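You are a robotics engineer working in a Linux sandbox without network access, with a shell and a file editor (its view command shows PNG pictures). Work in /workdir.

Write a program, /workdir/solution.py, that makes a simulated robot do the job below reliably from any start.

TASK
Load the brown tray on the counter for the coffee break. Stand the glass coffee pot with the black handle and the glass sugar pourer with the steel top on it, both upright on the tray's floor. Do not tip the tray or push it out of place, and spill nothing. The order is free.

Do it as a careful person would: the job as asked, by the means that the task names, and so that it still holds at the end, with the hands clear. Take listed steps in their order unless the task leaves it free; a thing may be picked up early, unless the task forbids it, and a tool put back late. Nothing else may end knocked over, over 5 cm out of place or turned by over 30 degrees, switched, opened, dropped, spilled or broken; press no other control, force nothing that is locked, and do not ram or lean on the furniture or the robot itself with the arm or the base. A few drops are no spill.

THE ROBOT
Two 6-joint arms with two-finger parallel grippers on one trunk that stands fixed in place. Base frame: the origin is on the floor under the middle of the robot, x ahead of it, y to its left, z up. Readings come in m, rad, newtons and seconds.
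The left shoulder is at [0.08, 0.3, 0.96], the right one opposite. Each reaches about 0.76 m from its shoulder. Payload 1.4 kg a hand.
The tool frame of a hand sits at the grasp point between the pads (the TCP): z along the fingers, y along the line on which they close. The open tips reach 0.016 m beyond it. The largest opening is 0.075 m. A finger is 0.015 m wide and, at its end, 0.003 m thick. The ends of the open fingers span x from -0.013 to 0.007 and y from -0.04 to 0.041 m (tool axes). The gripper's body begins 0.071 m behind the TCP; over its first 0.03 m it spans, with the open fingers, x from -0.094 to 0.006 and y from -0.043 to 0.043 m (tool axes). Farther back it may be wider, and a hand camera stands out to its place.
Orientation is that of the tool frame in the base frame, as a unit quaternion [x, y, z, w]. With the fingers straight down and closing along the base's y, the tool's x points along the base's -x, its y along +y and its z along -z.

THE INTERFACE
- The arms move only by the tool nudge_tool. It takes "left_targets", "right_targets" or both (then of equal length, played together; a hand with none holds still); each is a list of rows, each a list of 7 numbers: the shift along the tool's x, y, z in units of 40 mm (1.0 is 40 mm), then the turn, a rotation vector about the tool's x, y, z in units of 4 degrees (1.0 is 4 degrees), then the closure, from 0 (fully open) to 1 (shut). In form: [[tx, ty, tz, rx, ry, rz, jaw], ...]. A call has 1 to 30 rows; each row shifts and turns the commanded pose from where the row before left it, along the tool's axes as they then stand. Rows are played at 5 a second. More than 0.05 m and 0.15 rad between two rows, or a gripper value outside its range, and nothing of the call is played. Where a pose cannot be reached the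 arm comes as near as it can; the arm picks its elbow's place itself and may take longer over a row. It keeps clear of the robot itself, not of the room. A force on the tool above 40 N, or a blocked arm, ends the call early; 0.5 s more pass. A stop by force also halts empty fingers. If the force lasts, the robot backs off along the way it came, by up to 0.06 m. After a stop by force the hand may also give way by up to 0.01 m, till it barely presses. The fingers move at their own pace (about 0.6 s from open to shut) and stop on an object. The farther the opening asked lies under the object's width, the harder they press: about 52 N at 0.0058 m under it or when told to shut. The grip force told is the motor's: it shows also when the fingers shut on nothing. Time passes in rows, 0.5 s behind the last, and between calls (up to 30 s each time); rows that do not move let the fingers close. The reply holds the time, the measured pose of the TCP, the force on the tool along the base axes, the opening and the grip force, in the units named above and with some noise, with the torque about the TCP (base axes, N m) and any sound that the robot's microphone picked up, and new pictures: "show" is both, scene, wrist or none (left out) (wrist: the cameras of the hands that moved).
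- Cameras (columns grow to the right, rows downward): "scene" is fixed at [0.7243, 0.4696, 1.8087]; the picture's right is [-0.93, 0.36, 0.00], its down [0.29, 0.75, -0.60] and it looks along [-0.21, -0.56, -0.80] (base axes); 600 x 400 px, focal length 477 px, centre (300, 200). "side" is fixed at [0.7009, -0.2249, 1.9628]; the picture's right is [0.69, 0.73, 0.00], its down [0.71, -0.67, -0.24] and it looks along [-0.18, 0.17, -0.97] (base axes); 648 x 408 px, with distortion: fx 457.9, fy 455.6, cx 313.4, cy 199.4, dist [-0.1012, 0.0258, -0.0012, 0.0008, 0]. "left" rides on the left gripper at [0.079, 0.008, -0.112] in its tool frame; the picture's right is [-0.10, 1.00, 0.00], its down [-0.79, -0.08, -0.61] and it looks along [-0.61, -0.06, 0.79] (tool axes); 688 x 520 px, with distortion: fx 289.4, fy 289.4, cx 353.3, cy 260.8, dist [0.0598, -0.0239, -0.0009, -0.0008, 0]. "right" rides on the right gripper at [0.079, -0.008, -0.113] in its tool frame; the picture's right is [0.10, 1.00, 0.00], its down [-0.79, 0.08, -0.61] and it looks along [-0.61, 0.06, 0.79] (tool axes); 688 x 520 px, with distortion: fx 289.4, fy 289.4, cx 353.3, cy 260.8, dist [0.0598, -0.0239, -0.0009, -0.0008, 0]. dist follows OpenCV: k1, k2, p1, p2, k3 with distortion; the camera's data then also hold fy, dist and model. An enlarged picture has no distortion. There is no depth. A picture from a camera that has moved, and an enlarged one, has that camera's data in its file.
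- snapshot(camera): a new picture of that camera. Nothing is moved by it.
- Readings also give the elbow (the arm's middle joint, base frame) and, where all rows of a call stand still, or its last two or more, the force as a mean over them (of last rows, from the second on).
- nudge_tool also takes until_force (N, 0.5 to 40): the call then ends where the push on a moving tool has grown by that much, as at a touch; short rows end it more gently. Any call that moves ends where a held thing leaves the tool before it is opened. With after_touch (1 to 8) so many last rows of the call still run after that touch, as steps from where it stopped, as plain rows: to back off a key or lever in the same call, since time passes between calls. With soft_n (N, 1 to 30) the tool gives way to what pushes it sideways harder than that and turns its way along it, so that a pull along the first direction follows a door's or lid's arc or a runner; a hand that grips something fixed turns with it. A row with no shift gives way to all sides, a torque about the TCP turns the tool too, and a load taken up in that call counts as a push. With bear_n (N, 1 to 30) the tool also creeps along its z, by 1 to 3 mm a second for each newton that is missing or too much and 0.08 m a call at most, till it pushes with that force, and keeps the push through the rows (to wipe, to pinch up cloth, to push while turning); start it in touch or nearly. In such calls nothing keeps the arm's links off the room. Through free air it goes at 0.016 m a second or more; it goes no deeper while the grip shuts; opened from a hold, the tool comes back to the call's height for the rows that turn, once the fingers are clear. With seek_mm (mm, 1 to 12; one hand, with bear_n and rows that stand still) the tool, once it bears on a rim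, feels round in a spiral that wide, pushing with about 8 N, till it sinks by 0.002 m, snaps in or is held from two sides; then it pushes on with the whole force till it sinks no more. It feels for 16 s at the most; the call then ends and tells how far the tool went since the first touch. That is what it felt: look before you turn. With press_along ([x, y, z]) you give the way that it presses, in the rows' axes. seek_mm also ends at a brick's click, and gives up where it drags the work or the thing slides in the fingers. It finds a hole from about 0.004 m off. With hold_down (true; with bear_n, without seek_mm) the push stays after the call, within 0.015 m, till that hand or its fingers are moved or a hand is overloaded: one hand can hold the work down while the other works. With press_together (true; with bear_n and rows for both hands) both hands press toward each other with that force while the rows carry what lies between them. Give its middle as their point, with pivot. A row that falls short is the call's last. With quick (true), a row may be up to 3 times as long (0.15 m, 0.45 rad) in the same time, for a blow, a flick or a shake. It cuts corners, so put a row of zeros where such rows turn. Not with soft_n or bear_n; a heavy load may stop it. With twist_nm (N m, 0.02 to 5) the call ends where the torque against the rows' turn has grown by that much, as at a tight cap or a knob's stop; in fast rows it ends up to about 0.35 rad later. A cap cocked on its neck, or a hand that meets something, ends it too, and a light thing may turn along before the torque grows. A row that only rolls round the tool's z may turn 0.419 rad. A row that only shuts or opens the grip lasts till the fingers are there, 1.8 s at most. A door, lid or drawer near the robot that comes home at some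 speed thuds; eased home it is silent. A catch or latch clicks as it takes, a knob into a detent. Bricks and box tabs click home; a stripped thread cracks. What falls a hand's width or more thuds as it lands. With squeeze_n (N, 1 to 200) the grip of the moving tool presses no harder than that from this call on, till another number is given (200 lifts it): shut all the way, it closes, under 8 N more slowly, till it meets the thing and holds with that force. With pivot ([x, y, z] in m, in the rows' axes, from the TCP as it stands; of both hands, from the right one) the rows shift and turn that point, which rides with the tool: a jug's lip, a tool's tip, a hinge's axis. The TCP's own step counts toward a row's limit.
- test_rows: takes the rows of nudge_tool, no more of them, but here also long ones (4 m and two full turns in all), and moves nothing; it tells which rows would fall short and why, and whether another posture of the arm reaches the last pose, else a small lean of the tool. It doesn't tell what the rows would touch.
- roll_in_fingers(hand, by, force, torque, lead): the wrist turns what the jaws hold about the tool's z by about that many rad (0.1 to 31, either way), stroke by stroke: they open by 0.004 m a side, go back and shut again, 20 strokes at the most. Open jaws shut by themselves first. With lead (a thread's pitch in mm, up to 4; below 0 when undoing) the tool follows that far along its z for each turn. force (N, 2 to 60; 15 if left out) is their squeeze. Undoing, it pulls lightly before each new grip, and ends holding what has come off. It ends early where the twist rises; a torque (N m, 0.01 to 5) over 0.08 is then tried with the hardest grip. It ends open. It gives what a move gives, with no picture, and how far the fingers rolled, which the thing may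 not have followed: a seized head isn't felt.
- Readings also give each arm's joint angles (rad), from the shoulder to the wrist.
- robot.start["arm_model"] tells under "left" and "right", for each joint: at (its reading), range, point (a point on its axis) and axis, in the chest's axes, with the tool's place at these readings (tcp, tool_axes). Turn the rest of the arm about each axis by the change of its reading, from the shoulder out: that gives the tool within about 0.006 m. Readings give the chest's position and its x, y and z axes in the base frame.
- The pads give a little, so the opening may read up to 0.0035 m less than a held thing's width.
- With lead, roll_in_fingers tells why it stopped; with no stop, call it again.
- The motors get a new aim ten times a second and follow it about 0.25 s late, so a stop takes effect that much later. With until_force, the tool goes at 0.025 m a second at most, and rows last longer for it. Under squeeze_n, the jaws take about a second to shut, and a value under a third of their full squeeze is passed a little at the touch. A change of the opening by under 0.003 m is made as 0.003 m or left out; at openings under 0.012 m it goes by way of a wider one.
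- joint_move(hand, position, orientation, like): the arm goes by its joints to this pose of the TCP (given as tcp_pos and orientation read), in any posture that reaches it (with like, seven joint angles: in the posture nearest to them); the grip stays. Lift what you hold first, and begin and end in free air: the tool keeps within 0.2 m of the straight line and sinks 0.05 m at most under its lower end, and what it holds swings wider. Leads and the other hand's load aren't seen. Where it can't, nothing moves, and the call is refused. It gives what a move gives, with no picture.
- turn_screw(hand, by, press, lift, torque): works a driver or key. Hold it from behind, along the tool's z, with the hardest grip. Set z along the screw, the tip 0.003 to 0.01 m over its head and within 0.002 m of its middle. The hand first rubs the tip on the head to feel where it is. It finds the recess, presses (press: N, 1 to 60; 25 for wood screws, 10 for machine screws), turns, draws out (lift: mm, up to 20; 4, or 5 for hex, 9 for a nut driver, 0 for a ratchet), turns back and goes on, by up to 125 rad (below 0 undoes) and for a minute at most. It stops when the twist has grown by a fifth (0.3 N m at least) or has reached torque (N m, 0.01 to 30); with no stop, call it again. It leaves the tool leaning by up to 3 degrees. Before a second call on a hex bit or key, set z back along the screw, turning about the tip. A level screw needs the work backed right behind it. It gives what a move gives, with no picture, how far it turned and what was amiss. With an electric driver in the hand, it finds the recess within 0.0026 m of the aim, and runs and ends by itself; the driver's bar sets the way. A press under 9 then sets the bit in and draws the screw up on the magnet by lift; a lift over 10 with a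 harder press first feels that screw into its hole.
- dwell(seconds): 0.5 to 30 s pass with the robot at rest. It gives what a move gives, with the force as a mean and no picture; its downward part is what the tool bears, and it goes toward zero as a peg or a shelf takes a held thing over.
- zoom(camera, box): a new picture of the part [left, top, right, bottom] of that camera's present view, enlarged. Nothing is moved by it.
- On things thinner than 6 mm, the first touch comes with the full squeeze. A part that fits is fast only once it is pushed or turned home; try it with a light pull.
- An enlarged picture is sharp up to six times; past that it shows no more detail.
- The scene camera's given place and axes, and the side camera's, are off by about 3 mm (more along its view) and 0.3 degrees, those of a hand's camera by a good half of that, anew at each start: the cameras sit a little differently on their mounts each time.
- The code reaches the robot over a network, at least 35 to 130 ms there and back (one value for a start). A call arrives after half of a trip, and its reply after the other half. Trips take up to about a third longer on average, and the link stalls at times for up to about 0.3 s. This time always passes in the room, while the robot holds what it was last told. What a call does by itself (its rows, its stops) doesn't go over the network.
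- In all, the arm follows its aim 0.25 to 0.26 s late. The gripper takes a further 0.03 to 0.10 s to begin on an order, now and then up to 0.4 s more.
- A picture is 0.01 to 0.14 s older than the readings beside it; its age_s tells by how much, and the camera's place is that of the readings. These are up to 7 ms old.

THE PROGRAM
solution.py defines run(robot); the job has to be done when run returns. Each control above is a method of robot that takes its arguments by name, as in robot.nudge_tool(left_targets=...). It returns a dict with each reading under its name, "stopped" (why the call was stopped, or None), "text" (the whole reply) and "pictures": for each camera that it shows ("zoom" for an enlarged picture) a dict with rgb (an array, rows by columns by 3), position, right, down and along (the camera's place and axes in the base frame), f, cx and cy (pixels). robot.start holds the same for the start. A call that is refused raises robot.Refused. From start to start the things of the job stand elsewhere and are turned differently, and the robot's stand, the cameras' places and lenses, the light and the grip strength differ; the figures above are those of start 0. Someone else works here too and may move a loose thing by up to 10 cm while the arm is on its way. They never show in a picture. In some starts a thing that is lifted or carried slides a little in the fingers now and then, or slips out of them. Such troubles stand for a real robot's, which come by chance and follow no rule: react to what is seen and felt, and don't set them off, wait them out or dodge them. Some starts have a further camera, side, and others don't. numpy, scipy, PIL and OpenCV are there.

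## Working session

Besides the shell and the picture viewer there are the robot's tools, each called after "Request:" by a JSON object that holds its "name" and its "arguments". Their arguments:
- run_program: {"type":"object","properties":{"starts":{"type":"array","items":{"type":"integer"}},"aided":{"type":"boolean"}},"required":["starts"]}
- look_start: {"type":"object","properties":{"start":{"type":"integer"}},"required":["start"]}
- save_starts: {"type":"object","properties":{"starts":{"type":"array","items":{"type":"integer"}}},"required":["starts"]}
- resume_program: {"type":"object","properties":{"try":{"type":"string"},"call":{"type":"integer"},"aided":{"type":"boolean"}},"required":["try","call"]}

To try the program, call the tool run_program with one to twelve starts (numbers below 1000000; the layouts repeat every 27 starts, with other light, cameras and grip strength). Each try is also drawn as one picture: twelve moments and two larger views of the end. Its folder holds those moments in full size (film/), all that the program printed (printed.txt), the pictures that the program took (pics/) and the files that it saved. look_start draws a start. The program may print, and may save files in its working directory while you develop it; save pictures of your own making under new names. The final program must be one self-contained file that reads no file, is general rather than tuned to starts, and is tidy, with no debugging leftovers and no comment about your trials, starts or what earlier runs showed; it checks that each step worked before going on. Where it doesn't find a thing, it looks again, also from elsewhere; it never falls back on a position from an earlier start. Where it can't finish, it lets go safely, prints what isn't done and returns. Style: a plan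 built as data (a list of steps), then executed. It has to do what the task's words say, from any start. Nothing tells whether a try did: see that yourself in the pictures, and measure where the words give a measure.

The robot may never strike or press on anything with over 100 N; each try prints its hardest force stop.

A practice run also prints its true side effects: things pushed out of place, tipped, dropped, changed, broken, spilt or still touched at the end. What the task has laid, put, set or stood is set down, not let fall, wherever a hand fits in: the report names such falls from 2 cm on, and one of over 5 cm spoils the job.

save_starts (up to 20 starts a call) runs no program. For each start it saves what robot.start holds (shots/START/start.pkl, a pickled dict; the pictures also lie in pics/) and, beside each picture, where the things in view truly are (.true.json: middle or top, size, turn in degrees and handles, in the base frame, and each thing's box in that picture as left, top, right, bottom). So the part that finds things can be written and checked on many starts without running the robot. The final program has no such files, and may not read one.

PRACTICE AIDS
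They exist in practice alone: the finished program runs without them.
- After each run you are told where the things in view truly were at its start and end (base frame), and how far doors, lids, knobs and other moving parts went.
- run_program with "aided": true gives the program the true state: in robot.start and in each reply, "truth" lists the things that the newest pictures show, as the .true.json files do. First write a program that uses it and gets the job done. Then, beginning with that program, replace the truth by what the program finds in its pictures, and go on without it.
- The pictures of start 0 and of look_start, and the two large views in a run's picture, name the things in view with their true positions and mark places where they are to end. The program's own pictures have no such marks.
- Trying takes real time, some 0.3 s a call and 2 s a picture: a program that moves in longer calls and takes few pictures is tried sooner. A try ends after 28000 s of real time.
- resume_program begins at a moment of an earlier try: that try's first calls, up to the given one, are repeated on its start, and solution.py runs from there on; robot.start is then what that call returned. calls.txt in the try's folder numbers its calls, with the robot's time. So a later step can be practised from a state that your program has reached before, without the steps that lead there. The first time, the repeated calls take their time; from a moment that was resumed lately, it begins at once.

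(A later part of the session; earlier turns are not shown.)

```bash
cd /workdir/dev && cat arm.py
```

```text
# ---------------------------------------------------------------- arms

STIFFNESS = np.array([80.0, 80.0, 80.0, 10.0, 10.0, 10.0])        # of the joints, N m / rad
FRICTION = np.radians([0.18, 0.0, 0.0, 0.0, 0.25, 0.24])          # how far a turning joint trails
LEVER_FRICTION = np.radians([0.0, 1.8, 1.65, 4.8, 0.0, 0.0])      # and more, for each metre that the hand stands out
FLEX = 0.0009                                                     # what the links give unseen, m / N
HAND_CENTRE = np.array([0.0, 0.0, -0.11])
WRIST = np.array([[-0.044, 0, -0.11], [-0.08, 0, -0.17], [-0.044, 0, -0.24]])
BALL = 0.05 * unit(np.array(list(itertools.product((-1, 0, 1), repeat=3))))


class Setback(Exception):
    """A step did not turn out as planned."""


def tool_axes(heading, tilt):
    """Fingers pointing along `heading`, raised by `tilt` degrees from straight down, closing level."""
    return turn(np.multiply.outer(heading, UP)) @ turn([0, -np.radians(tilt), 0]) @ np.diag([-1.0, 1.0, -1.0])


class Arm:
    """One arm. `aim` is its command, `read` what its motors tell; `skew` leads from there to where the tool truly is."""

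    def __init__(self, robot, side):
        self.robot, self.side = robot, side
        model = robot.start["arm_model"][side]
        chest = Pose(robot.start["chest position"], np.transpose(robot.start["chest axes"]))
        self.used = np.linalg.norm(model["axis"], axis=1) > 0.5
        self.rest, self.limits, points, axes = (np.array(model[k])[self.used] for k in ("at", "range", "point", "axis"))
        self.points, self.joint_axes = chest.place(points), unit(axes @ chest.axes.T)
        self.rest_tool = chest @ Pose(model["tcp"], np.transpose(model["tool_axes"]))
        self.skew, self.jaw = standing(0, 0, 0), 0.0
        self.weight, self.centre, self.bias = 0.0, np.zeros(3), np.zeros(6)
        self.aim = None
        self.take(robot.start)

    def take(self, reply):
        value = {key[len(self.side) + 1:]: item for key, item in reply.items() if key.startswith(self.side + "_")}
        self.read = Pose(value["tcp_pos"], Rotation.from_quat(value["orientation"]).as_matrix())
        self.angles = self.solve(self.read, np.array(value["joint angles"])[self.used])
        self.opening, self.elbow = value["width"], np.array(value["elbow"])

    @property
    def pose(self):
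        return (self.read @ self.skew).moved(-FLEX * self.weight * UP)

    @pose.setter
    def pose(self, seen):
        self.skew = self.read.inverse() @ seen.moved(FLEX * self.weight * UP)

    def forward(self, angles):
        """The tool's pose and the Jacobian at these angles."""
        frame, places, axes = standing(0, 0, 0), [], []
        for point, axis, spin in zip(self.points, self.joint_axes, turn(self.joint_axes * (angles - self.rest)[:, None])):
            places.append(frame.place(point))
            axes.append(frame.axes @ axis)
            frame = frame @ Pose(point - spin @ point, spin)
        tool = frame @ self.rest_tool
        return tool, np.vstack([np.cross(axes, tool.at - places).T, np.transpose(axes)])

    def solve(self, goal, angles):
        """The joint angles, near `angles`, that bring the tool closest to `goal`."""
        weights = np.repeat([1.0, 0.2], 3)
        for _ in range(40):
            tool, jacobian = self.forward(angles)
            miss, jacobian = goal.offset(tool) * weights, jacobian * weights[:, None]
            if np.linalg.norm(miss) < 2e-5:
                break
            step = jacobian.T @ np.linalg.solve(jacobian @ jacobian.T + 1e-4 * np.eye(6), miss)
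            angles = np.clip(angles + step * min(1, 0.4 / np.abs(step).max()), *self.limits.T)
        return angles

    def spare_reach(self, at, axes):
        """How much farther the elbow could stretch, for one or many poses of the tool."""
        base, shoulder, elbow, wrist, swivel, flange = self.points
        along = self.rest_tool.axes[:, 2]
        swivel = flange + along * ((swivel - flange) @ along)
        centre = at + axes @ self.rest_tool.inverse().place(swivel)
        out = unit((centre - base) * [1, 1, 0])
        link = unit(out * (axes[..., 2] * out).sum(-1, keepdims=True) + UP * axes[..., 2])
        root = base * [1, 1, 0] + out * np.linalg.norm((shoulder - base)[:2]) + UP * shoulder
        span = np.linalg.norm(centre - link * np.linalg.norm(swivel - wrist) - root, axis=-1)
        return np.linalg.norm(elbow - shoulder) + np.linalg.norm(wrist - elbow) - span

    def levers(self, angles, point):
        """The lever that a weight at this point of the tool has on each joint."""
        tool, jacobian = self.forward(angles)
        return jacobian.T @ np.r_[UP, np.cross(tool.axes @ point, UP)]

    def sag(self, angles):
        """How far each joint gives under each newton in the hand."""
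        return self.levers(angles, self.centre) / STIFFNESS

    def aim_at(self, angles, turning):
        """The command that holds these angles against the load, and against friction where joints are `turning`."""
        friction = FRICTION + LEVER_FRICTION * np.abs(self.levers(angles, HAND_CENTRE))
        return self.forward(angles + self.weight * self.sag(angles) + self.bias + friction * np.tanh(turning / 0.003))[0]

    def anchor(self):
        """Sets the command to where the tool is, if it is not known: at the start, and after a stop."""
        if self.aim is None:
            self.aim, like = self.read, np.zeros(len(self.used))
            like[self.used] = self.angles
            with suppress(self.robot.Refused):
                self.take(self.robot.joint_move(hand=self.side, position=self.aim.at.tolist(), like=like.tolist(),
                                                orientation=Rotation.from_matrix(self.aim.axes).as_quat().tolist()))

    def rows_through(self, aims, pace):
        """Rows that lead the command through `aims`, by at most `pace` each, easing in and out."""
        knots = [self.aim, *aims]
        legs = [b.offset(a) for a, b in zip(knots, knots[1:])]
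        run = np.r_[0, np.cumsum([extent(leg, 0.35) + 1e-6 for leg in legs])]
        count = int(np.ceil(1.3 * run[-1] / pace))
        share = np.arange(1, count + 1) / count
        rows = []
        for at in run[-1] * (share - 0.3 * np.sin(2 * np.pi * share) / (2 * np.pi)):
            index = min(np.searchsorted(run, at), len(legs)) - 1
            step = legs[index] * (at - run[index]) / (run[index + 1] - run[index])
            aim = knots[index].moved(step[:3], step[3:])
            local = self.aim.inverse() @ aim
            rows.append([*(local.at / 0.04).tolist(), *(np.degrees(turn_of(local.axes)) / 4).tolist(), self.jaw])
            self.aim = aim
        return rows

    def pause(self, count):
        return [[0.0] * 6 + [self.jaw]] * count

    def play(self, rows):
        aim, self.aim = self.aim, None
        for first in range(0, len(rows), 30):
            reply = self.robot.nudge_tool(**{self.side + "_targets": rows[first:first + 30]})
            self.take(reply)
            if reply["stopped"]:
                raise Setback(reply["stopped"])
        self.aim = aim

    def move(self, goal, pace, unload=False):
        """Goes straight to `goal` and relaxes there; with `unload`, hands the weight over to what lies beneath."""
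        self.anchor()
        start, path = self.read, [self.angles]
        way = (goal.moved(FLEX * self.weight * UP) @ self.skew.inverse()).offset(start)
        for share in np.linspace(0, 1, 2 + int(extent(way, 0.35) / 0.03))[1:]:
            path.append(self.solve(start.moved(share * way[:3], share * way[3:]), path[-1]))
        aims = [self.aim_at(angles, turning) for angles, turning in zip(path, np.gradient(path, axis=0))]
        rows = self.rows_through(aims, pace) + self.pause(2)
        self.weight *= not unload
        self.play(rows + self.rows_through([self.aim_at(path[-1], 0)], 0.012))
        if not unload:
            self.learn(path[-1] - self.angles)

    def learn(self, short):
        """Takes what the joints fell short by as a hint at the load, unless something has held them up."""
        if np.abs(short).max() < 0.025:
            sag = self.sag(self.angles)
            more = 0.6 * short @ sag / (sag @ sag) if self.weight else 0.0
            self.weight += more
            self.bias = np.clip(self.bias + 0.4 * (short - more * sag), -0.008, 0.008)

    def reach(self, goal, pace, within):
        for _ in range(3):
            self.move(goal, pace)
            if extent(goal.offset(self.pose), 0.15) < within:
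                return

    def grip(self, jaw):
        self.anchor()
        self.jaw = jaw
        self.play(self.pause(3))

    def view(self):
        view = View(self.robot.snapshot(camera=self.side)["pictures"][self.side], 1.2)
        hide_gripper(view, self.read, self.opening)
        view.camera = self.pose @ self.read.inverse() @ view.camera
        return view

    def hide_in(self, view):
        """Masks the hand and forearm in a fixed camera's picture."""
        hide_gripper(view, self.pose, self.opening)
        wrist = self.pose.place(WRIST)
        for centres in (wrist, np.array([wrist[-1], self.elbow])):
            view.hide((centres[:, None] + BALL).reshape(-1, 3))
```

```bash
cd /workdir/dev && cat job.py
```

```text
# ---------------------------------------------------------------- things

@dataclass(eq=False)
class Thing:
    name: str
    outline: object          # its edges, as seen from a place
    height: float
    size: float              # radius of a ball that holds it
    turns: object            # the turns that make it look different
    sweep: tuple             # outline, turns and tile for a search of the whole counter
    sure: float              # a fit this good needs no second search
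    discs: tuple = ()        # its footprint: (x, y, radius), the body first
    grips: tuple = ()        # (distance from its axis, height, tilt of the fingers), the best first
    width: float = 0.0       # between the fingers
    weight: float = 0.0
    pose: Pose = None
    arm: Arm = None
    grip: tuple = None
    spot: Pose = None        # where it is to stand
    held: Pose = None        # its pose in the tool's frame
    loaded: bool = False

    @property
    def round(self):
        return len(self.turns) == 1

    @property
    def radius(self):
        return self.discs[0][2]

    @property
    def in_hand(self):
        return self.held is not None and abs(self.arm.opening - self.width) < 0.009

    def tool_at(self, pose):
        distance, height, tilt = self.grip
        return pose @ Pose([distance, 0, height], tool_axes(np.pi, tilt))


def make_things():
    tray_turns = np.radians(np.arange(-90, 90, 3))
    tray = Thing("tray", tray_outline, TRAY_HEIGHT, 0.15, tray_turns, (tray_outline, tray_turns[::2], 0.15), 0.5)
    pot = Thing("coffee pot", pot_outline, 0.143, 0.12, np.radians(np.arange(-180, 180, 5)), (collar_outline, [0], 0.075),
                0.45, ((0, 0, 0.0585), (0.08, 0, TUBE), (HANDLE[-1, 0], 0, TUBE)), ((0.065, 0.107, 72), (0.065, 0.11, 79)), 0.016, 3.3)
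    pourer = Thing("sugar pourer", pourer_outline, 0.135, 0.07, [0], (pourer_outline, [0], 0.075),
                   0.42, ((0, 0, 0.034),), ((0, 0.06, 57), (0, 0.077, 64), (0, 0.095, 71), (0, 0.113, 78)), 0.058, 4.25)
    return tray, pot, pourer


# ---------------------------------------------------------------- choosing places
# A place is a row of x, y and yaw. Each gap that it leaves costs the more, the narrower it is.

CARRY_HEIGHT = TRAY_HEIGHT + 0.014
HAND_DISCS = [(back, side * across, radius) for side in (1, -1) for back, across, radius in
              ((-0.008, 0.036, 0.008), (0.012, 0.04, 0.011), (0.035, 0.046, 0.014), (0.06, 0.053, 0.018))]
HAND_DISCS += [(0.1, 0, 0.05), (0.15, 0, 0.05)]
WALL_GAPS = np.array([0.01, 0.013, 0.016, 0.019, 0.023, 0.028, 0.035])


def place_of(pose):
    return np.array([[*pose.at[:2], pose.yaw]])


def aloft(x, y, yaw):
    return standing(x, y, COUNTER + CARRY_HEIGHT, yaw)


def wrapped(angle):
    return (angle + np.pi) % (2 * np.pi) - np.pi


def tightness(gap):
    return np.exp(np.minimum(-gap / 0.005, 30))


def disc_at(places, along, across=0.0):
    return places[:, :2] + (along * radial(places[:, 2]) + across * radial(places[:, 2] + np.pi / 2))[:, :2]


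def wall_gaps(tray, points, radius):
    """From discs to the inner faces of the tray's two nearer walls."""
    return TRAY_HALF - TRAY_WALL - radius - np.abs((points - tray.at[:2]) @ tray.axes[:2, :2])


def crowding(thing, grip, places, other, other_places):
    """The cost of a held thing and its hand at each of `places`, beside `other` at each of `other_places`."""
    discs = [*thing.discs, *((grip[0] + back, across, radius) for back, across, radius in HAND_DISCS)]
    gap = np.inf
    for mine, theirs in itertools.product(discs, other.discs):
        gap = np.minimum(gap, cdist(disc_at(places, *mine[:2]), disc_at(other_places, *theirs[:2])) - mine[2] - theirs[2])
    return tightness(gap - 0.003)


def strain(thing, grip, places):
    """The cost of stretching the arm and bending its wrist to hold a thing high over each of `places`."""
    distance, height, tilt = grip
    at = np.c_[disc_at(places, distance), np.full(len(places), COUNTER + height + CARRY_HEIGHT + 0.052)]
    spare = thing.arm.spare_reach(at, tool_axes(places[:, 2] + np.pi, tilt + 8))
    bend = wrapped(places[:, 2] - np.arctan2(*(thing.arm.points[0] - at).T[1::-1]))
    return tightness(spare - 0.008) + 0.1 * bend ** 2 + 0.1 * thing.grips.index(grip)


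def yaws_for(thing, xy):
    """Turns of a thing at `xy` that point its grip roughly at its arm."""
    return np.arctan2(*(thing.arm.points[0, :2] - xy)[::-1]) + np.radians(np.arange(-35, 36, 7))


def spots(thing, grip, tray, start):
    """The likelier places in the tray for a thing that comes from `start`, and their costs."""
    rows = (np.r_[half - WALL_GAPS, WALL_GAPS - half] for half in TRAY_HALF - TRAY_WALL - thing.radius)
    grid = tray.at[:2] + np.array(list(itertools.product(*rows))) @ tray.axes[:2, :2].T
    places = np.array([[*xy, yaw] for xy, yaw in itertools.product(grid, yaws_for(thing, tray.at[:2]))])
    cost = tightness(wall_gaps(tray, places[:, :2], thing.radius)).sum(1) + strain(thing, grip, places)
    if not thing.round:
        along, _, radius = thing.discs[-1]
        inside = wall_gaps(tray, disc_at(places, along), radius).min(1)
        cost += tightness(np.maximum(inside, -inside - TRAY_WALL - 2 * radius)) + 0.25 * (inside < 0)
    cost += 0.3 * np.linalg.norm(places[:, :2] - start[:, :2], axis=1)
    keep = cost < cost.min() + 1.0
    return places[keep], cost[keep]


def best_spot(thing, grip, start, tray, other):
    """The cost and place in the tray that suit a thing coming from `start`, with room left for `other`."""
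    places, cost = spots(thing, grip, tray, start)
    way = np.c_[places[:, :2] - start[:, :2], wrapped(places[:, 2] - start[:, 2])]
    cost += np.max([crowding(thing, grip, start + share * way, other, place_of(other.pose))[:, 0]
                    for share in np.linspace(0.125, 1, 8)], axis=0)
    if not other.loaded:
        theirs, their_cost = spots(other, other.grips[-1], tray, place_of(other.pose))
        cost += (their_cost[:, None] + crowding(other, other.grips[-1], theirs, thing, places)).min(0)
    return cost.min(), places[cost.argmin()]


# ---------------------------------------------------------------- the job

FAIR = 0.33
FAR_SPANS = ([-5, -2.5, 0, 2.5, 5], [-4, 0, 4], [-4, 0, 4], [-0.018, -0.009, 0, 0.009, 0.018])
NEAR_SPANS = ([0], [-5, -2.5, 0, 2.5, 5], [0], [-0.005, 0, 0.005])


class Job:
    def __init__(self, robot):
        self.robot = robot
        self.arms = [Arm(robot, side) for side in ("left", "right")]
        self.cameras = {name: View(picture) for name, picture in robot.start["pictures"].items() if name in ("scene", "side")}
        self.drifts = {name: np.zeros(3) for name in self.cameras}
        self.tray, *self.things = make_things()

    def other(self, thing):
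        return next(other for other in self.things if other is not thing)

    def upright(self, thing, pose):
        """A thing stood up at the place of `pose`, on whatever lies under it."""
        inside = thing is not self.tray and wall_gaps(self.tray.pose, pose.at[:2], 0).min() > 0
        return standing(*pose.at[:2], COUNTER + TRAY_FLOOR * inside, pose.yaw)

    # ------------------------------------------------------------ seeing

    def fixed_view(self, name, picture, blur):
        view = View(picture, blur)
        view.camera = view.camera.moved(self.drifts[name])
        for arm in self.arms:
            arm.hide_in(view)
        return view

    def sight(self, thing, guess):
        """Fits a thing near `guess` in enlarged pictures of the fixed cameras, and merges the fits."""
        turns, reach, leeway = ([0], 0.018, [0.006, 0.006, 0.004]) if thing.in_hand else (thing.turns, 0.025, [1, 1, 1e-4])
        fits, middle = {}, guess.place(UP * thing.height / 2)
        for name, view in self.cameras.items():
            centre = view.project(middle)
            half = view.focal[0] * (thing.size + reach) / np.linalg.norm(middle - view.camera.at)
            if view.shows(centre):
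                box = np.clip([centre - half, centre + half], 0, view.size).astype(int).ravel().tolist()
                close = self.fixed_view(name, self.robot.zoom(camera=name, box=box)["pictures"]["zoom"], 1.5)
                fits[name] = match_standing(close, thing.outline, guess, turns, reach)
        best = best_of([Fit(guess, 0.0), *fits.values()])
        if best.quality < FAIR:
            return best
        fits = {name: fit for name, fit in fits.items()
                if fit.quality > max(FAIR, 0.6 * best.quality) and extent(fit.pose.offset(best.pose), 0.12) < 0.025}
        pose = merged(list(fits.values()), [self.cameras[name].camera.at for name in fits], guess, leeway)
        if thing is self.tray and thing.pose is None:
            self.drifts.update({name: pose.at - fit.pose.at for name, fit in fits.items()})
        return Fit(pose, best.quality)

    def guesses(self, thing):
        if thing.pose is not None:
            yield thing.pose
        for name in self.cameras:
            view = self.fixed_view(name, self.robot.snapshot(camera=name)["pictures"][name], 1.0)
            yield from sweep(view, *thing.sweep)[:3]

    def search(self, thing):
        """The best fit of a thing: where it last was, or else anywhere on the counter."""
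        best = Fit(thing.pose, 0.0)
        for guess in self.guesses(thing):
            best = best_of([best, self.sight(thing, self.upright(thing, guess))])
            if best.quality > thing.sure:
                break
        return best

    def follow(self, thing):
        """Brings a thing's place up to date if it can be seen; gives how far it has moved, or None."""
        fit, before = self.search(thing), thing.pose
        if fit.quality < FAIR:
            return None
        thing.pose = standing(*fit.pose.at, fit.pose.yaw)
        step = thing.pose.offset(before or thing.pose)
        return np.linalg.norm(step[:3]) + thing.size * abs(step[5])

    def find(self, thing):
        """Finds a thing in the fixed cameras or else, with the hands held elsewhere, in theirs too."""
        if self.follow(thing) is not None:
            return
        fits = []
        for arm in self.arms:
            arm.move(Pose([0.4, 0.55 * arm.points[0, 1], COUNTER + 0.22], tool_axes(0.0, 25)), 0.03)
            view = arm.view()
            fits += [match_standing(view, thing.outline, self.upright(thing, guess), thing.turns, 0.03)
                     for guess in sweep(view, *thing.sweep)[:3]]
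            best = best_of(fits)
            thing.pose = self.upright(thing, best.pose)
            found = self.follow(thing) is not None or best.quality > thing.sure
            self.park(arm)
            if found:
                return
        raise Setback(f"the {thing.name} is not to be seen")

    def hand_view(self, thing, guess):
        view = thing.arm.view()
        hide_walls(view, self.tray.pose, guess.at)
        return view

    def match(self, thing, view, guess, spans, reach):
        rolls, pitches, yaws, ranges = spans
        return match_close(view, thing.outline, guess, (rolls, pitches, [0] if thing.round else yaws, ranges), reach)

    def home_in(self, thing, spans, reach):
        """Sees with the hand's camera where the tool truly is beside the thing."""
        arm, fit = thing.arm, self.match(thing, self.hand_view(thing, thing.pose), thing.pose, spans, reach)
        tool = thing.pose @ fit.pose.inverse() @ arm.pose
        if fit.quality < 0.4 or np.linalg.norm(tool.at - arm.pose.at) > reach:
            raise Setback(f"the hand does not see the {thing.name} where it was")
        arm.pose = tool

    def check_hold(self, thing):
        """Makes sure that the thing is in the fingers, and sees how it sits there; gives its pose."""
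        if not thing.in_hand:
            raise Setback(f"the {thing.name} is not in the fingers")
        arm, guess = thing.arm, thing.arm.pose @ thing.held
        view = self.hand_view(thing, guess)
        fit = refine(view, thing.outline, guess, guess, [0.003] * 3 + [0.02] * 3, (6, 5, 4, 3, 2, 2))
        for spans, reach in ((NEAR_SPANS, 0.02), (FAR_SPANS, 0.06)):
            if fit.quality < 0.5:
                slipped = self.match(thing, view, guess, spans, reach)
                fit = slipped if slipped.quality > fit.quality + 0.08 else fit
        if fit.quality > FAIR:
            thing.held = arm.pose.inverse() @ fit.pose
        arm.centre = thing.held.place(UP * thing.height / 2)
        return arm.pose @ thing.held

    # ------------------------------------------------------------ moving

    def park(self, arm):
        arm.move(Pose([0.35, arm.points[0, 1], COUNTER + 0.13], tool_axes(0.0, 65)), 0.03)

    def bring(self, thing, pose, pace, within):
        """Brings the held thing to `pose`, seeing after each move how it sits in the fingers."""
        for _ in range(3):
            thing.arm.move(pose @ thing.held.inverse(), pace)
            miss = extent(pose.offset(self.check_hold(thing)) * [1, 1, 0.7, 1, 1, not thing.round], 0.1)
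            if miss < within:
                return
        if miss > 0.012:
            raise Setback(f"the {thing.name} does not get where it should")

    # ------------------------------------------------------------ steps

    def raise_hands(self, _):
        for arm in self.arms:
            if arm.pose.at[2] < COUNTER + 0.06:
                arm.move(Pose([min(arm.pose.at[0], 0.36), arm.pose.at[1], COUNTER + 0.09], arm.pose.axes), 0.03)
            self.park(arm)

    def survey(self, thing):
        for each in (self.tray, *self.things):
            self.find(each)
        for each, arm in zip(sorted(self.things, key=lambda each: -each.pose.at[1]), self.arms):
            each.arm = each.arm or arm
            each.loaded = wall_gaps(self.tray.pose, each.pose.at[:2], each.radius).min() > -0.006

    def choose(self, thing):
        """Picks the grip, the side to come from and the place in the tray."""
        other, options = self.other(thing), []
        yaws = yaws_for(thing, thing.pose.at[:2]) if thing.round else [thing.pose.yaw]
        starts = np.array([[*thing.pose.at[:2], yaw] for yaw in yaws])
        for grip in thing.grips:
            costs = strain(thing, grip, starts) + crowding(thing, grip, starts, other, place_of(other.pose))[:, 0]
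            start = starts[[costs.argmin()]]
            cost, spot = best_spot(thing, grip, start, self.tray.pose, other)
            options.append((costs.min() + cost, grip, start[0], spot))
        _, thing.grip, start, spot = min(options, key=lambda option: option[0])
        thing.pose = standing(*thing.pose.at, start[2])
        thing.spot = standing(*spot[:2], COUNTER + TRAY_FLOOR, spot[2])

    def approach(self, thing):
        """Comes up to the thing in stages, seeing at each that it still stands there."""
        arm = thing.arm
        for back, rise, spans, reach in ((0.11, 0.015, FAR_SPANS, 0.06), (0.06, 0.0, NEAR_SPANS, 0.02)):
            arm.reach(thing.tool_at(thing.pose).moved(back * thing.pose.axes[:, 0] + rise * UP), 0.025, 0.006)
            seen = self.search(thing)
            if seen.quality > thing.sure and np.linalg.norm(seen.pose.at - thing.pose.at) > 0.02:
                raise Setback(f"the {thing.name} has moved")
            self.home_in(thing, spans, reach)
        for back in (0.032, 0.014, 0.0, 0.0):
            arm.reach(thing.tool_at(thing.pose).moved(back * thing.pose.axes[:, 0]), 0.012, 0.0025)
            self.home_in(thing, NEAR_SPANS, 0.02)
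            if np.linalg.norm(thing.tool_at(thing.pose).at - arm.pose.at) < 0.003:
                return

    def grasp(self, thing):
        thing.held = thing.arm.pose.inverse() @ thing.pose
        thing.arm.grip(1.0)
        self.check_hold(thing)

    def lift(self, thing):
        now = self.check_hold(thing)
        thing.arm.weight = thing.weight
        self.bring(thing, aloft(*place_of(now)[0]), 0.008, 0.005)

    def carry(self, thing):
        """Goes up to the tray, sees that the thing still hangs clear of the rim, and crosses it."""
        start = place_of(thing.arm.pose @ thing.held)[0]
        way = np.r_[thing.spot.at[:2] - start[:2], wrapped(thing.spot.yaw - start[2])]
        places = start + np.linspace(0, 1, 50)[:, None] * way
        outside = np.linalg.norm(np.minimum(wall_gaps(self.tray.pose, places[:, :2], -TRAY_WALL), 0), axis=1)
        last_clear = places[max(np.argmax(outside < thing.radius + 0.012) - 1, 0)]
        if np.linalg.norm(last_clear[:2] - start[:2]) > 0.03:
            self.bring(thing, aloft(*last_clear), 0.014, 0.006)
        self.bring(thing, aloft(*places[-1]), 0.014, 0.007)

    def line_up(self, thing):
        """Sees the tray and the held thing in the same cameras, and brings it right over its place."""
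        arm, other = thing.arm, self.other(thing)
        for _ in range(3):
            now = arm.pose @ thing.held
            if max(self.follow(each) or 0.0 for each in (self.tray, other)) > 0.006:
                spot = best_spot(thing, thing.grip, place_of(now), self.tray.pose, other)[1]
                thing.spot = standing(*spot[:2], COUNTER + TRAY_FLOOR, spot[2])
            seen = self.sight(thing, now)
            if seen.quality > FAIR:
                arm.pose = arm.pose.moved(seen.pose.at - now.at)
            if np.linalg.norm((arm.pose @ thing.held).at[:2] - thing.spot.at[:2]) < 0.016:
                return
            self.carry(thing)
        raise Setback(f"the {thing.name} does not come over its place")

    def set_down(self, thing):
        """Lowers the thing straight onto its place; a next try, if one is needed, keeps farther from the walls."""
        spot = thing.spot
        thing.spot = spot.moved(0.004 * unit((self.tray.pose.at - spot.at) * [1, 1, 0]))
        self.bring(thing, aloft(*place_of(spot)[0]).moved(-0.004 * UP), 0.007, 0.003)
        self.bring(thing, spot.moved(0.012 * UP), 0.007, 0.005)
        thing.arm.move(spot.moved(-0.002 * UP) @ thing.held.inverse(), 0.006, unload=True)
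        now = self.check_hold(thing)
        if now.at[2] - spot.at[2] > 0.014 or now.lean > np.radians(7):
            raise Setback(f"the {thing.name} does not stand flat")

    def let_go(self, thing):
        arm = thing.arm
        if thing.held is not None:
            now = arm.pose @ thing.held
            thing.pose, thing.held = standing(*now.at, now.yaw), None
        arm.weight = 0.0
        arm.grip(0.0)
        if arm.pose.at[0] > 0.4:
            arm.move(arm.pose.moved(-0.11 * unit(arm.pose.axes[:, 2] * [1, 1, 0]) + 0.01 * UP), 0.015)
        self.park(arm)

    def confirm(self, thing):
        self.survey(thing)
        if not thing.loaded:
            raise Setback(f"the {thing.name} does not stand in the tray")

    def put_back(self, thing):
        """Stands what is still in the fingers where it was taken from."""
        thing.spot = thing.pose
        for action in (self.lift, self.carry, self.set_down):
            action(thing)


# ---------------------------------------------------------------- the plan

Step = namedtuple("Step", "action thing")
SETBACKS = 12


def make_plan(job):
    plan = [Step(job.raise_hands, None), Step(job.survey, None)]
    for thing in job.things:
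        plan += [Step(action, thing) for action in (job.choose, job.approach, job.grasp, job.lift, job.carry,
                                                    job.line_up, job.set_down, job.let_go, job.confirm)]
    return plan


def after_setback(job, plan, thing):
    """The steps that are left: on from the lift if the thing is still held, else from a new look at the counter."""
    if thing is not None and thing.in_hand:
        return plan[plan.index(Step(job.lift, thing)):]
    return plan if thing is None else [Step(job.let_go, thing)] + plan[1:]


def execute(job, steps):
    """Does the steps; gives the one that met a setback, if any did."""
    for step in steps:
        try:
            if step.thing is None or not step.thing.loaded:
                step.action(step.thing)
        except (Setback, job.robot.Refused) as setback:
            print(f"{step.action.__name__}: {setback}")
            return step
    return None


def run(robot):
    job = Job(robot)
    steps = plan = make_plan(job)
    for _ in range(SETBACKS):
        failed = execute(job, steps)
        if failed is None and all(thing.loaded for thing in job.things):
            print("Both things stand on the tray.")
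            return
        steps = after_setback(job, plan, failed and failed.thing)
    if failed and failed.thing:
        if failed.thing.in_hand:
            execute(job, [Step(job.put_back, failed.thing)])
        execute(job, [Step(job.let_go, failed.thing)])
    print("Not on the tray:", ", ".join(thing.name for thing in job.things if not thing.loaded))
```

```bash
cd /workdir/dev && cat blk4.py; cat blk.py; cat logs.py; cat rec.py; cat trailer.py; ls ../runs | tail -30
```

```text
import pickle,sys,glob,re,numpy as np,types
from scipy.spatial.transform import Rotation as R
from blk import load
np.set_printoptions(precision=0,suppress=True,linewidth=200)
for d in sys.argv[1:]:
    L=load('../runs/'+d); aim={}; read={}; tprev=0
    for i,(tag,name,kw,r) in enumerate(L):
        for s in('left','right'):
            if s+'_tcp_pos' not in r: continue
            p=np.array(r[s+'_tcp_pos']); o=R.from_quat(r[s+'_orientation'])
            if i==0: aim[s]=(p,o)
            if name=='joint_move' and kw['hand']==s: aim[s]=(np.array(kw['position']),R.from_quat(kw['orientation']))
            if name=='nudge_tool' and s+'_targets' in kw:
                rows=np.array(kw[s+'_targets']); a,b=aim[s]; a0,b0=a,b; st=r.get('stopped')
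                m=re.search(r'row (\d+)',st or ''); n=int(m.group(1)) if m else len(rows)
                for row in rows[:n]:
                    a1=a; a=a+b.apply(row[:3]*.04); b=b*R.from_rotvec(np.radians(row[3:6]*4))
                p0,o0=read[s]
                if 0.005<r[s+'_width']<0.07 and s=='left' and i<110:
                    print(d[4:],i,tag[:6],'%d/%d'%(n,len(rows)),'lag0',(a0-p0)*1e3,'cmd',(a-a0)*1e3,'last',(a-a1)*1e3,'lag',(a-p)*1e3,'%.1f'%np.degrees((b*o.inv()).magnitude()),'BLOCK' if st else '')
                aim[s]=(a,b)
            read[s]=(p,o)
import pickle,sys,glob,numpy as np
from scipy.spatial.transform import Rotation as R
np.set_printoptions(precision=1,suppress=True,linewidth=200)
def load(p):
    f=open(p+'/log.pkl','rb'); L=[]
    while True:
        try: L.append(pickle.load(f))
        except EOFError: return L
if __name__=='__main__':
    L=load(sys.argv[1]); a,b=int(sys.argv[2]),int(sys.argv[3])
    for i in range(a,b):
        tag,name,kw,r=L[i]
        if name in('zoom','snapshot'): continue
        print(i,tag,name,'t',r['time'],r.get('stopped'))
        s='left'
        if name=='nudge_tool':
            rows=np.array(kw[s+'_targets']); print(np.c_[rows[:,:3]*40,rows[:,3:6]*4])
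        else: print(kw)
        print('  pos',np.array(r[s+'_tcp_pos'])*1e3,'F',r[s+'_contact_force'],'M',r[s+'_moment'],'q',np.degrees(r[s+'_joint angles']))
        if r.get('stopped'): print(r['text'][:1500])
import pickle, cv2
def read(d,decode=True):
    out=[]
    with open(d+'/log.pkl','rb') as f:
        while True:
            try: e=pickle.load(f)
            except EOFError: break
            if decode:
                for p in e[3]['pictures'].values(): p['rgb']=cv2.imdecode(p['rgb'],1)
            out.append(e)
    return out
def truth(r,name):
    for o in r.get('truth',[]):
        if o['name']==name: return o
import pickle as _pk, cv2 as _cv
class Rec:
    def __init__(s,robot):
        s._r=robot; s.start=robot.start; s.Refused=robot.Refused; s._f=open('log.pkl','wb'); s.tag=''; s.n=0; s.last_truth=robot.start.get('truth'); s._put('start',{},robot.start)
    def _put(s,name,kw,r):
        r=dict(r)
        r['pictures']={c:{k:(_cv.imencode('.png',v)[1] if k=='rgb' else v) for k,v in p.items()} for c,p in r.get('pictures',{}).items()}
        _pk.dump((s.tag,name,kw,r),s._f); s._f.flush()
    def __getattr__(s,name):
        def call(**kw):
            r=getattr(s._r,name)(**kw); s.n+=1; s._put(name,kw,r)
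            if r.get('truth'): s.last_truth=r['truth']
            return r
        return call


# ======== development wrapper ========
np.set_printoptions(precision=1,suppress=True,linewidth=220)
_U=np.array([1e3,1e3,1e3,57.3,57.3,57.3])
_N={'tray':'fruit tray','coffee pot':'glass carafe','sugar pourer':'sugar pourer'}
_log=open('diag.txt','w'); _T={}
def _say(*a): print(*a,file=_log,flush=True)
def _true(job,thing):
    for o in job.robot.last_truth or []: _T[o['name']]=o
    o=_T.get(_N[thing.name])
    if not o: return None,None
    y=np.radians(o['yaw']); c=np.array(o['centre'])
    if o['name']=='glass carafe': c=c-.03*radial(np.array(y))
    return standing(c[0],c[1],c[2]-thing.height/2,y),o
def _err(job,thing,pose):
    t,o=_true(job,thing)
    if t is None or pose is None: return '' if pose is None else 'at %s yaw %.0f lean %.1f'%(pose.at*1e3,np.degrees(pose.yaw),np.degrees(pose.lean))
    return 'err %s yaw %.1f lean %.1f/%d foot %.3f'%((pose.at-t.at)*1e3,0 if thing.round else np.degrees(wrapped(2*(pose.yaw-t.yaw))/2),np.degrees(pose.lean),o['tilt'],o['foot_top_z'][0])
def _wrap(cls,name,after):
    f=getattr(cls,name)
    def g(self,*a,**k):
        r=f(self,*a,**k); after(self,r,*a); return r
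    g.__name__=name; setattr(cls,name,g)
_ms=match_standing; _q=[]
def match_standing(*a):
    r=_ms(*a); _q.append(round(float(r.quality),2)); return r
def _sight(j,r,t,*a):
    _say('   sight',t.name,_q,_err(j,t,r.pose)); _q.clear()
_wrap(Job,'sight',_sight)
_mc=match_close; _rf=refine; _hq=[]
def match_close(*a):
    r=_mc(*a); _hq.append(round(float(r.quality),2)); return r
def refine(*a):
    r=_rf(*a)
    if a[4][0]==0.003: _hq.append('L%.2f'%r.quality)
    return r
def _home(j,r,t,*a):
    _say('   home',_hq,'skew',t.arm.pose.offset(t.arm.read)*_U); _hq.clear()
_wrap(Job,'home_in',_home)
_H={}
def _hold(j,r,t):
    d=(t.arm.pose@t.held).offset(t.arm.pose@_H.get(t.name,t.held))*_U; _H[t.name]=t.held
    _say('   hold',*_hq,'d',d[:5],'w %.4f'%t.arm.opening,_err(j,t,r)); _hq.clear()
_wrap(Job,'check_hold',_hold)
_wrap(Arm,'move',lambda s,r,g,*a:_say('   move miss',g.offset(s.pose)*_U,'W %.2f'%s.weight,'#%d'%s.robot.n))
def _step(name):
    f=getattr(Job,name)
    def g(self,t):
        _say(name.upper(),t.name if t else '','#%d'%self.robot.n); self.robot.tag=name+' '+(t.name if t else '')
        sp=t.spot if t else None
        if name=='grasp': _H.pop(t.name,None)
        try: r=f(self,t)
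        except Setback as s:
            _say('  SETBACK',s,_hq,_err(self,t,t.pose) if t else ''); raise
        if name=='choose': _say('   grip',t.grip,'spot',t.spot.at*1e3,'%.0f'%np.degrees(t.spot.yaw))
        if name=='set_down':
            _say('   vs spot',_err(self,t,sp),'tray',_err(self,self.tray,self.tray.pose)[:22])
        return r
    g.__name__=name; setattr(Job,name,g)
for _n in 'survey choose approach grasp lift carry line_up set_down let_go confirm put_back'.split(): _step(_n)
_run=run
def run(robot):
    _run(Rec(robot))
007_start19
007_start24
007_start28
007_start4
007_start7
008_start7
009_start7
010_start7
011_start7
012_start5
013_start5
014_start5
015_start0
015_start1
015_start10
015_start25
015_start4
015_start7
016_start10
016_start15
016_start19
016_start25
016_start4
016_start7
017_start10
017_start15
017_start19
017_start25
017_start4
017_start7
```

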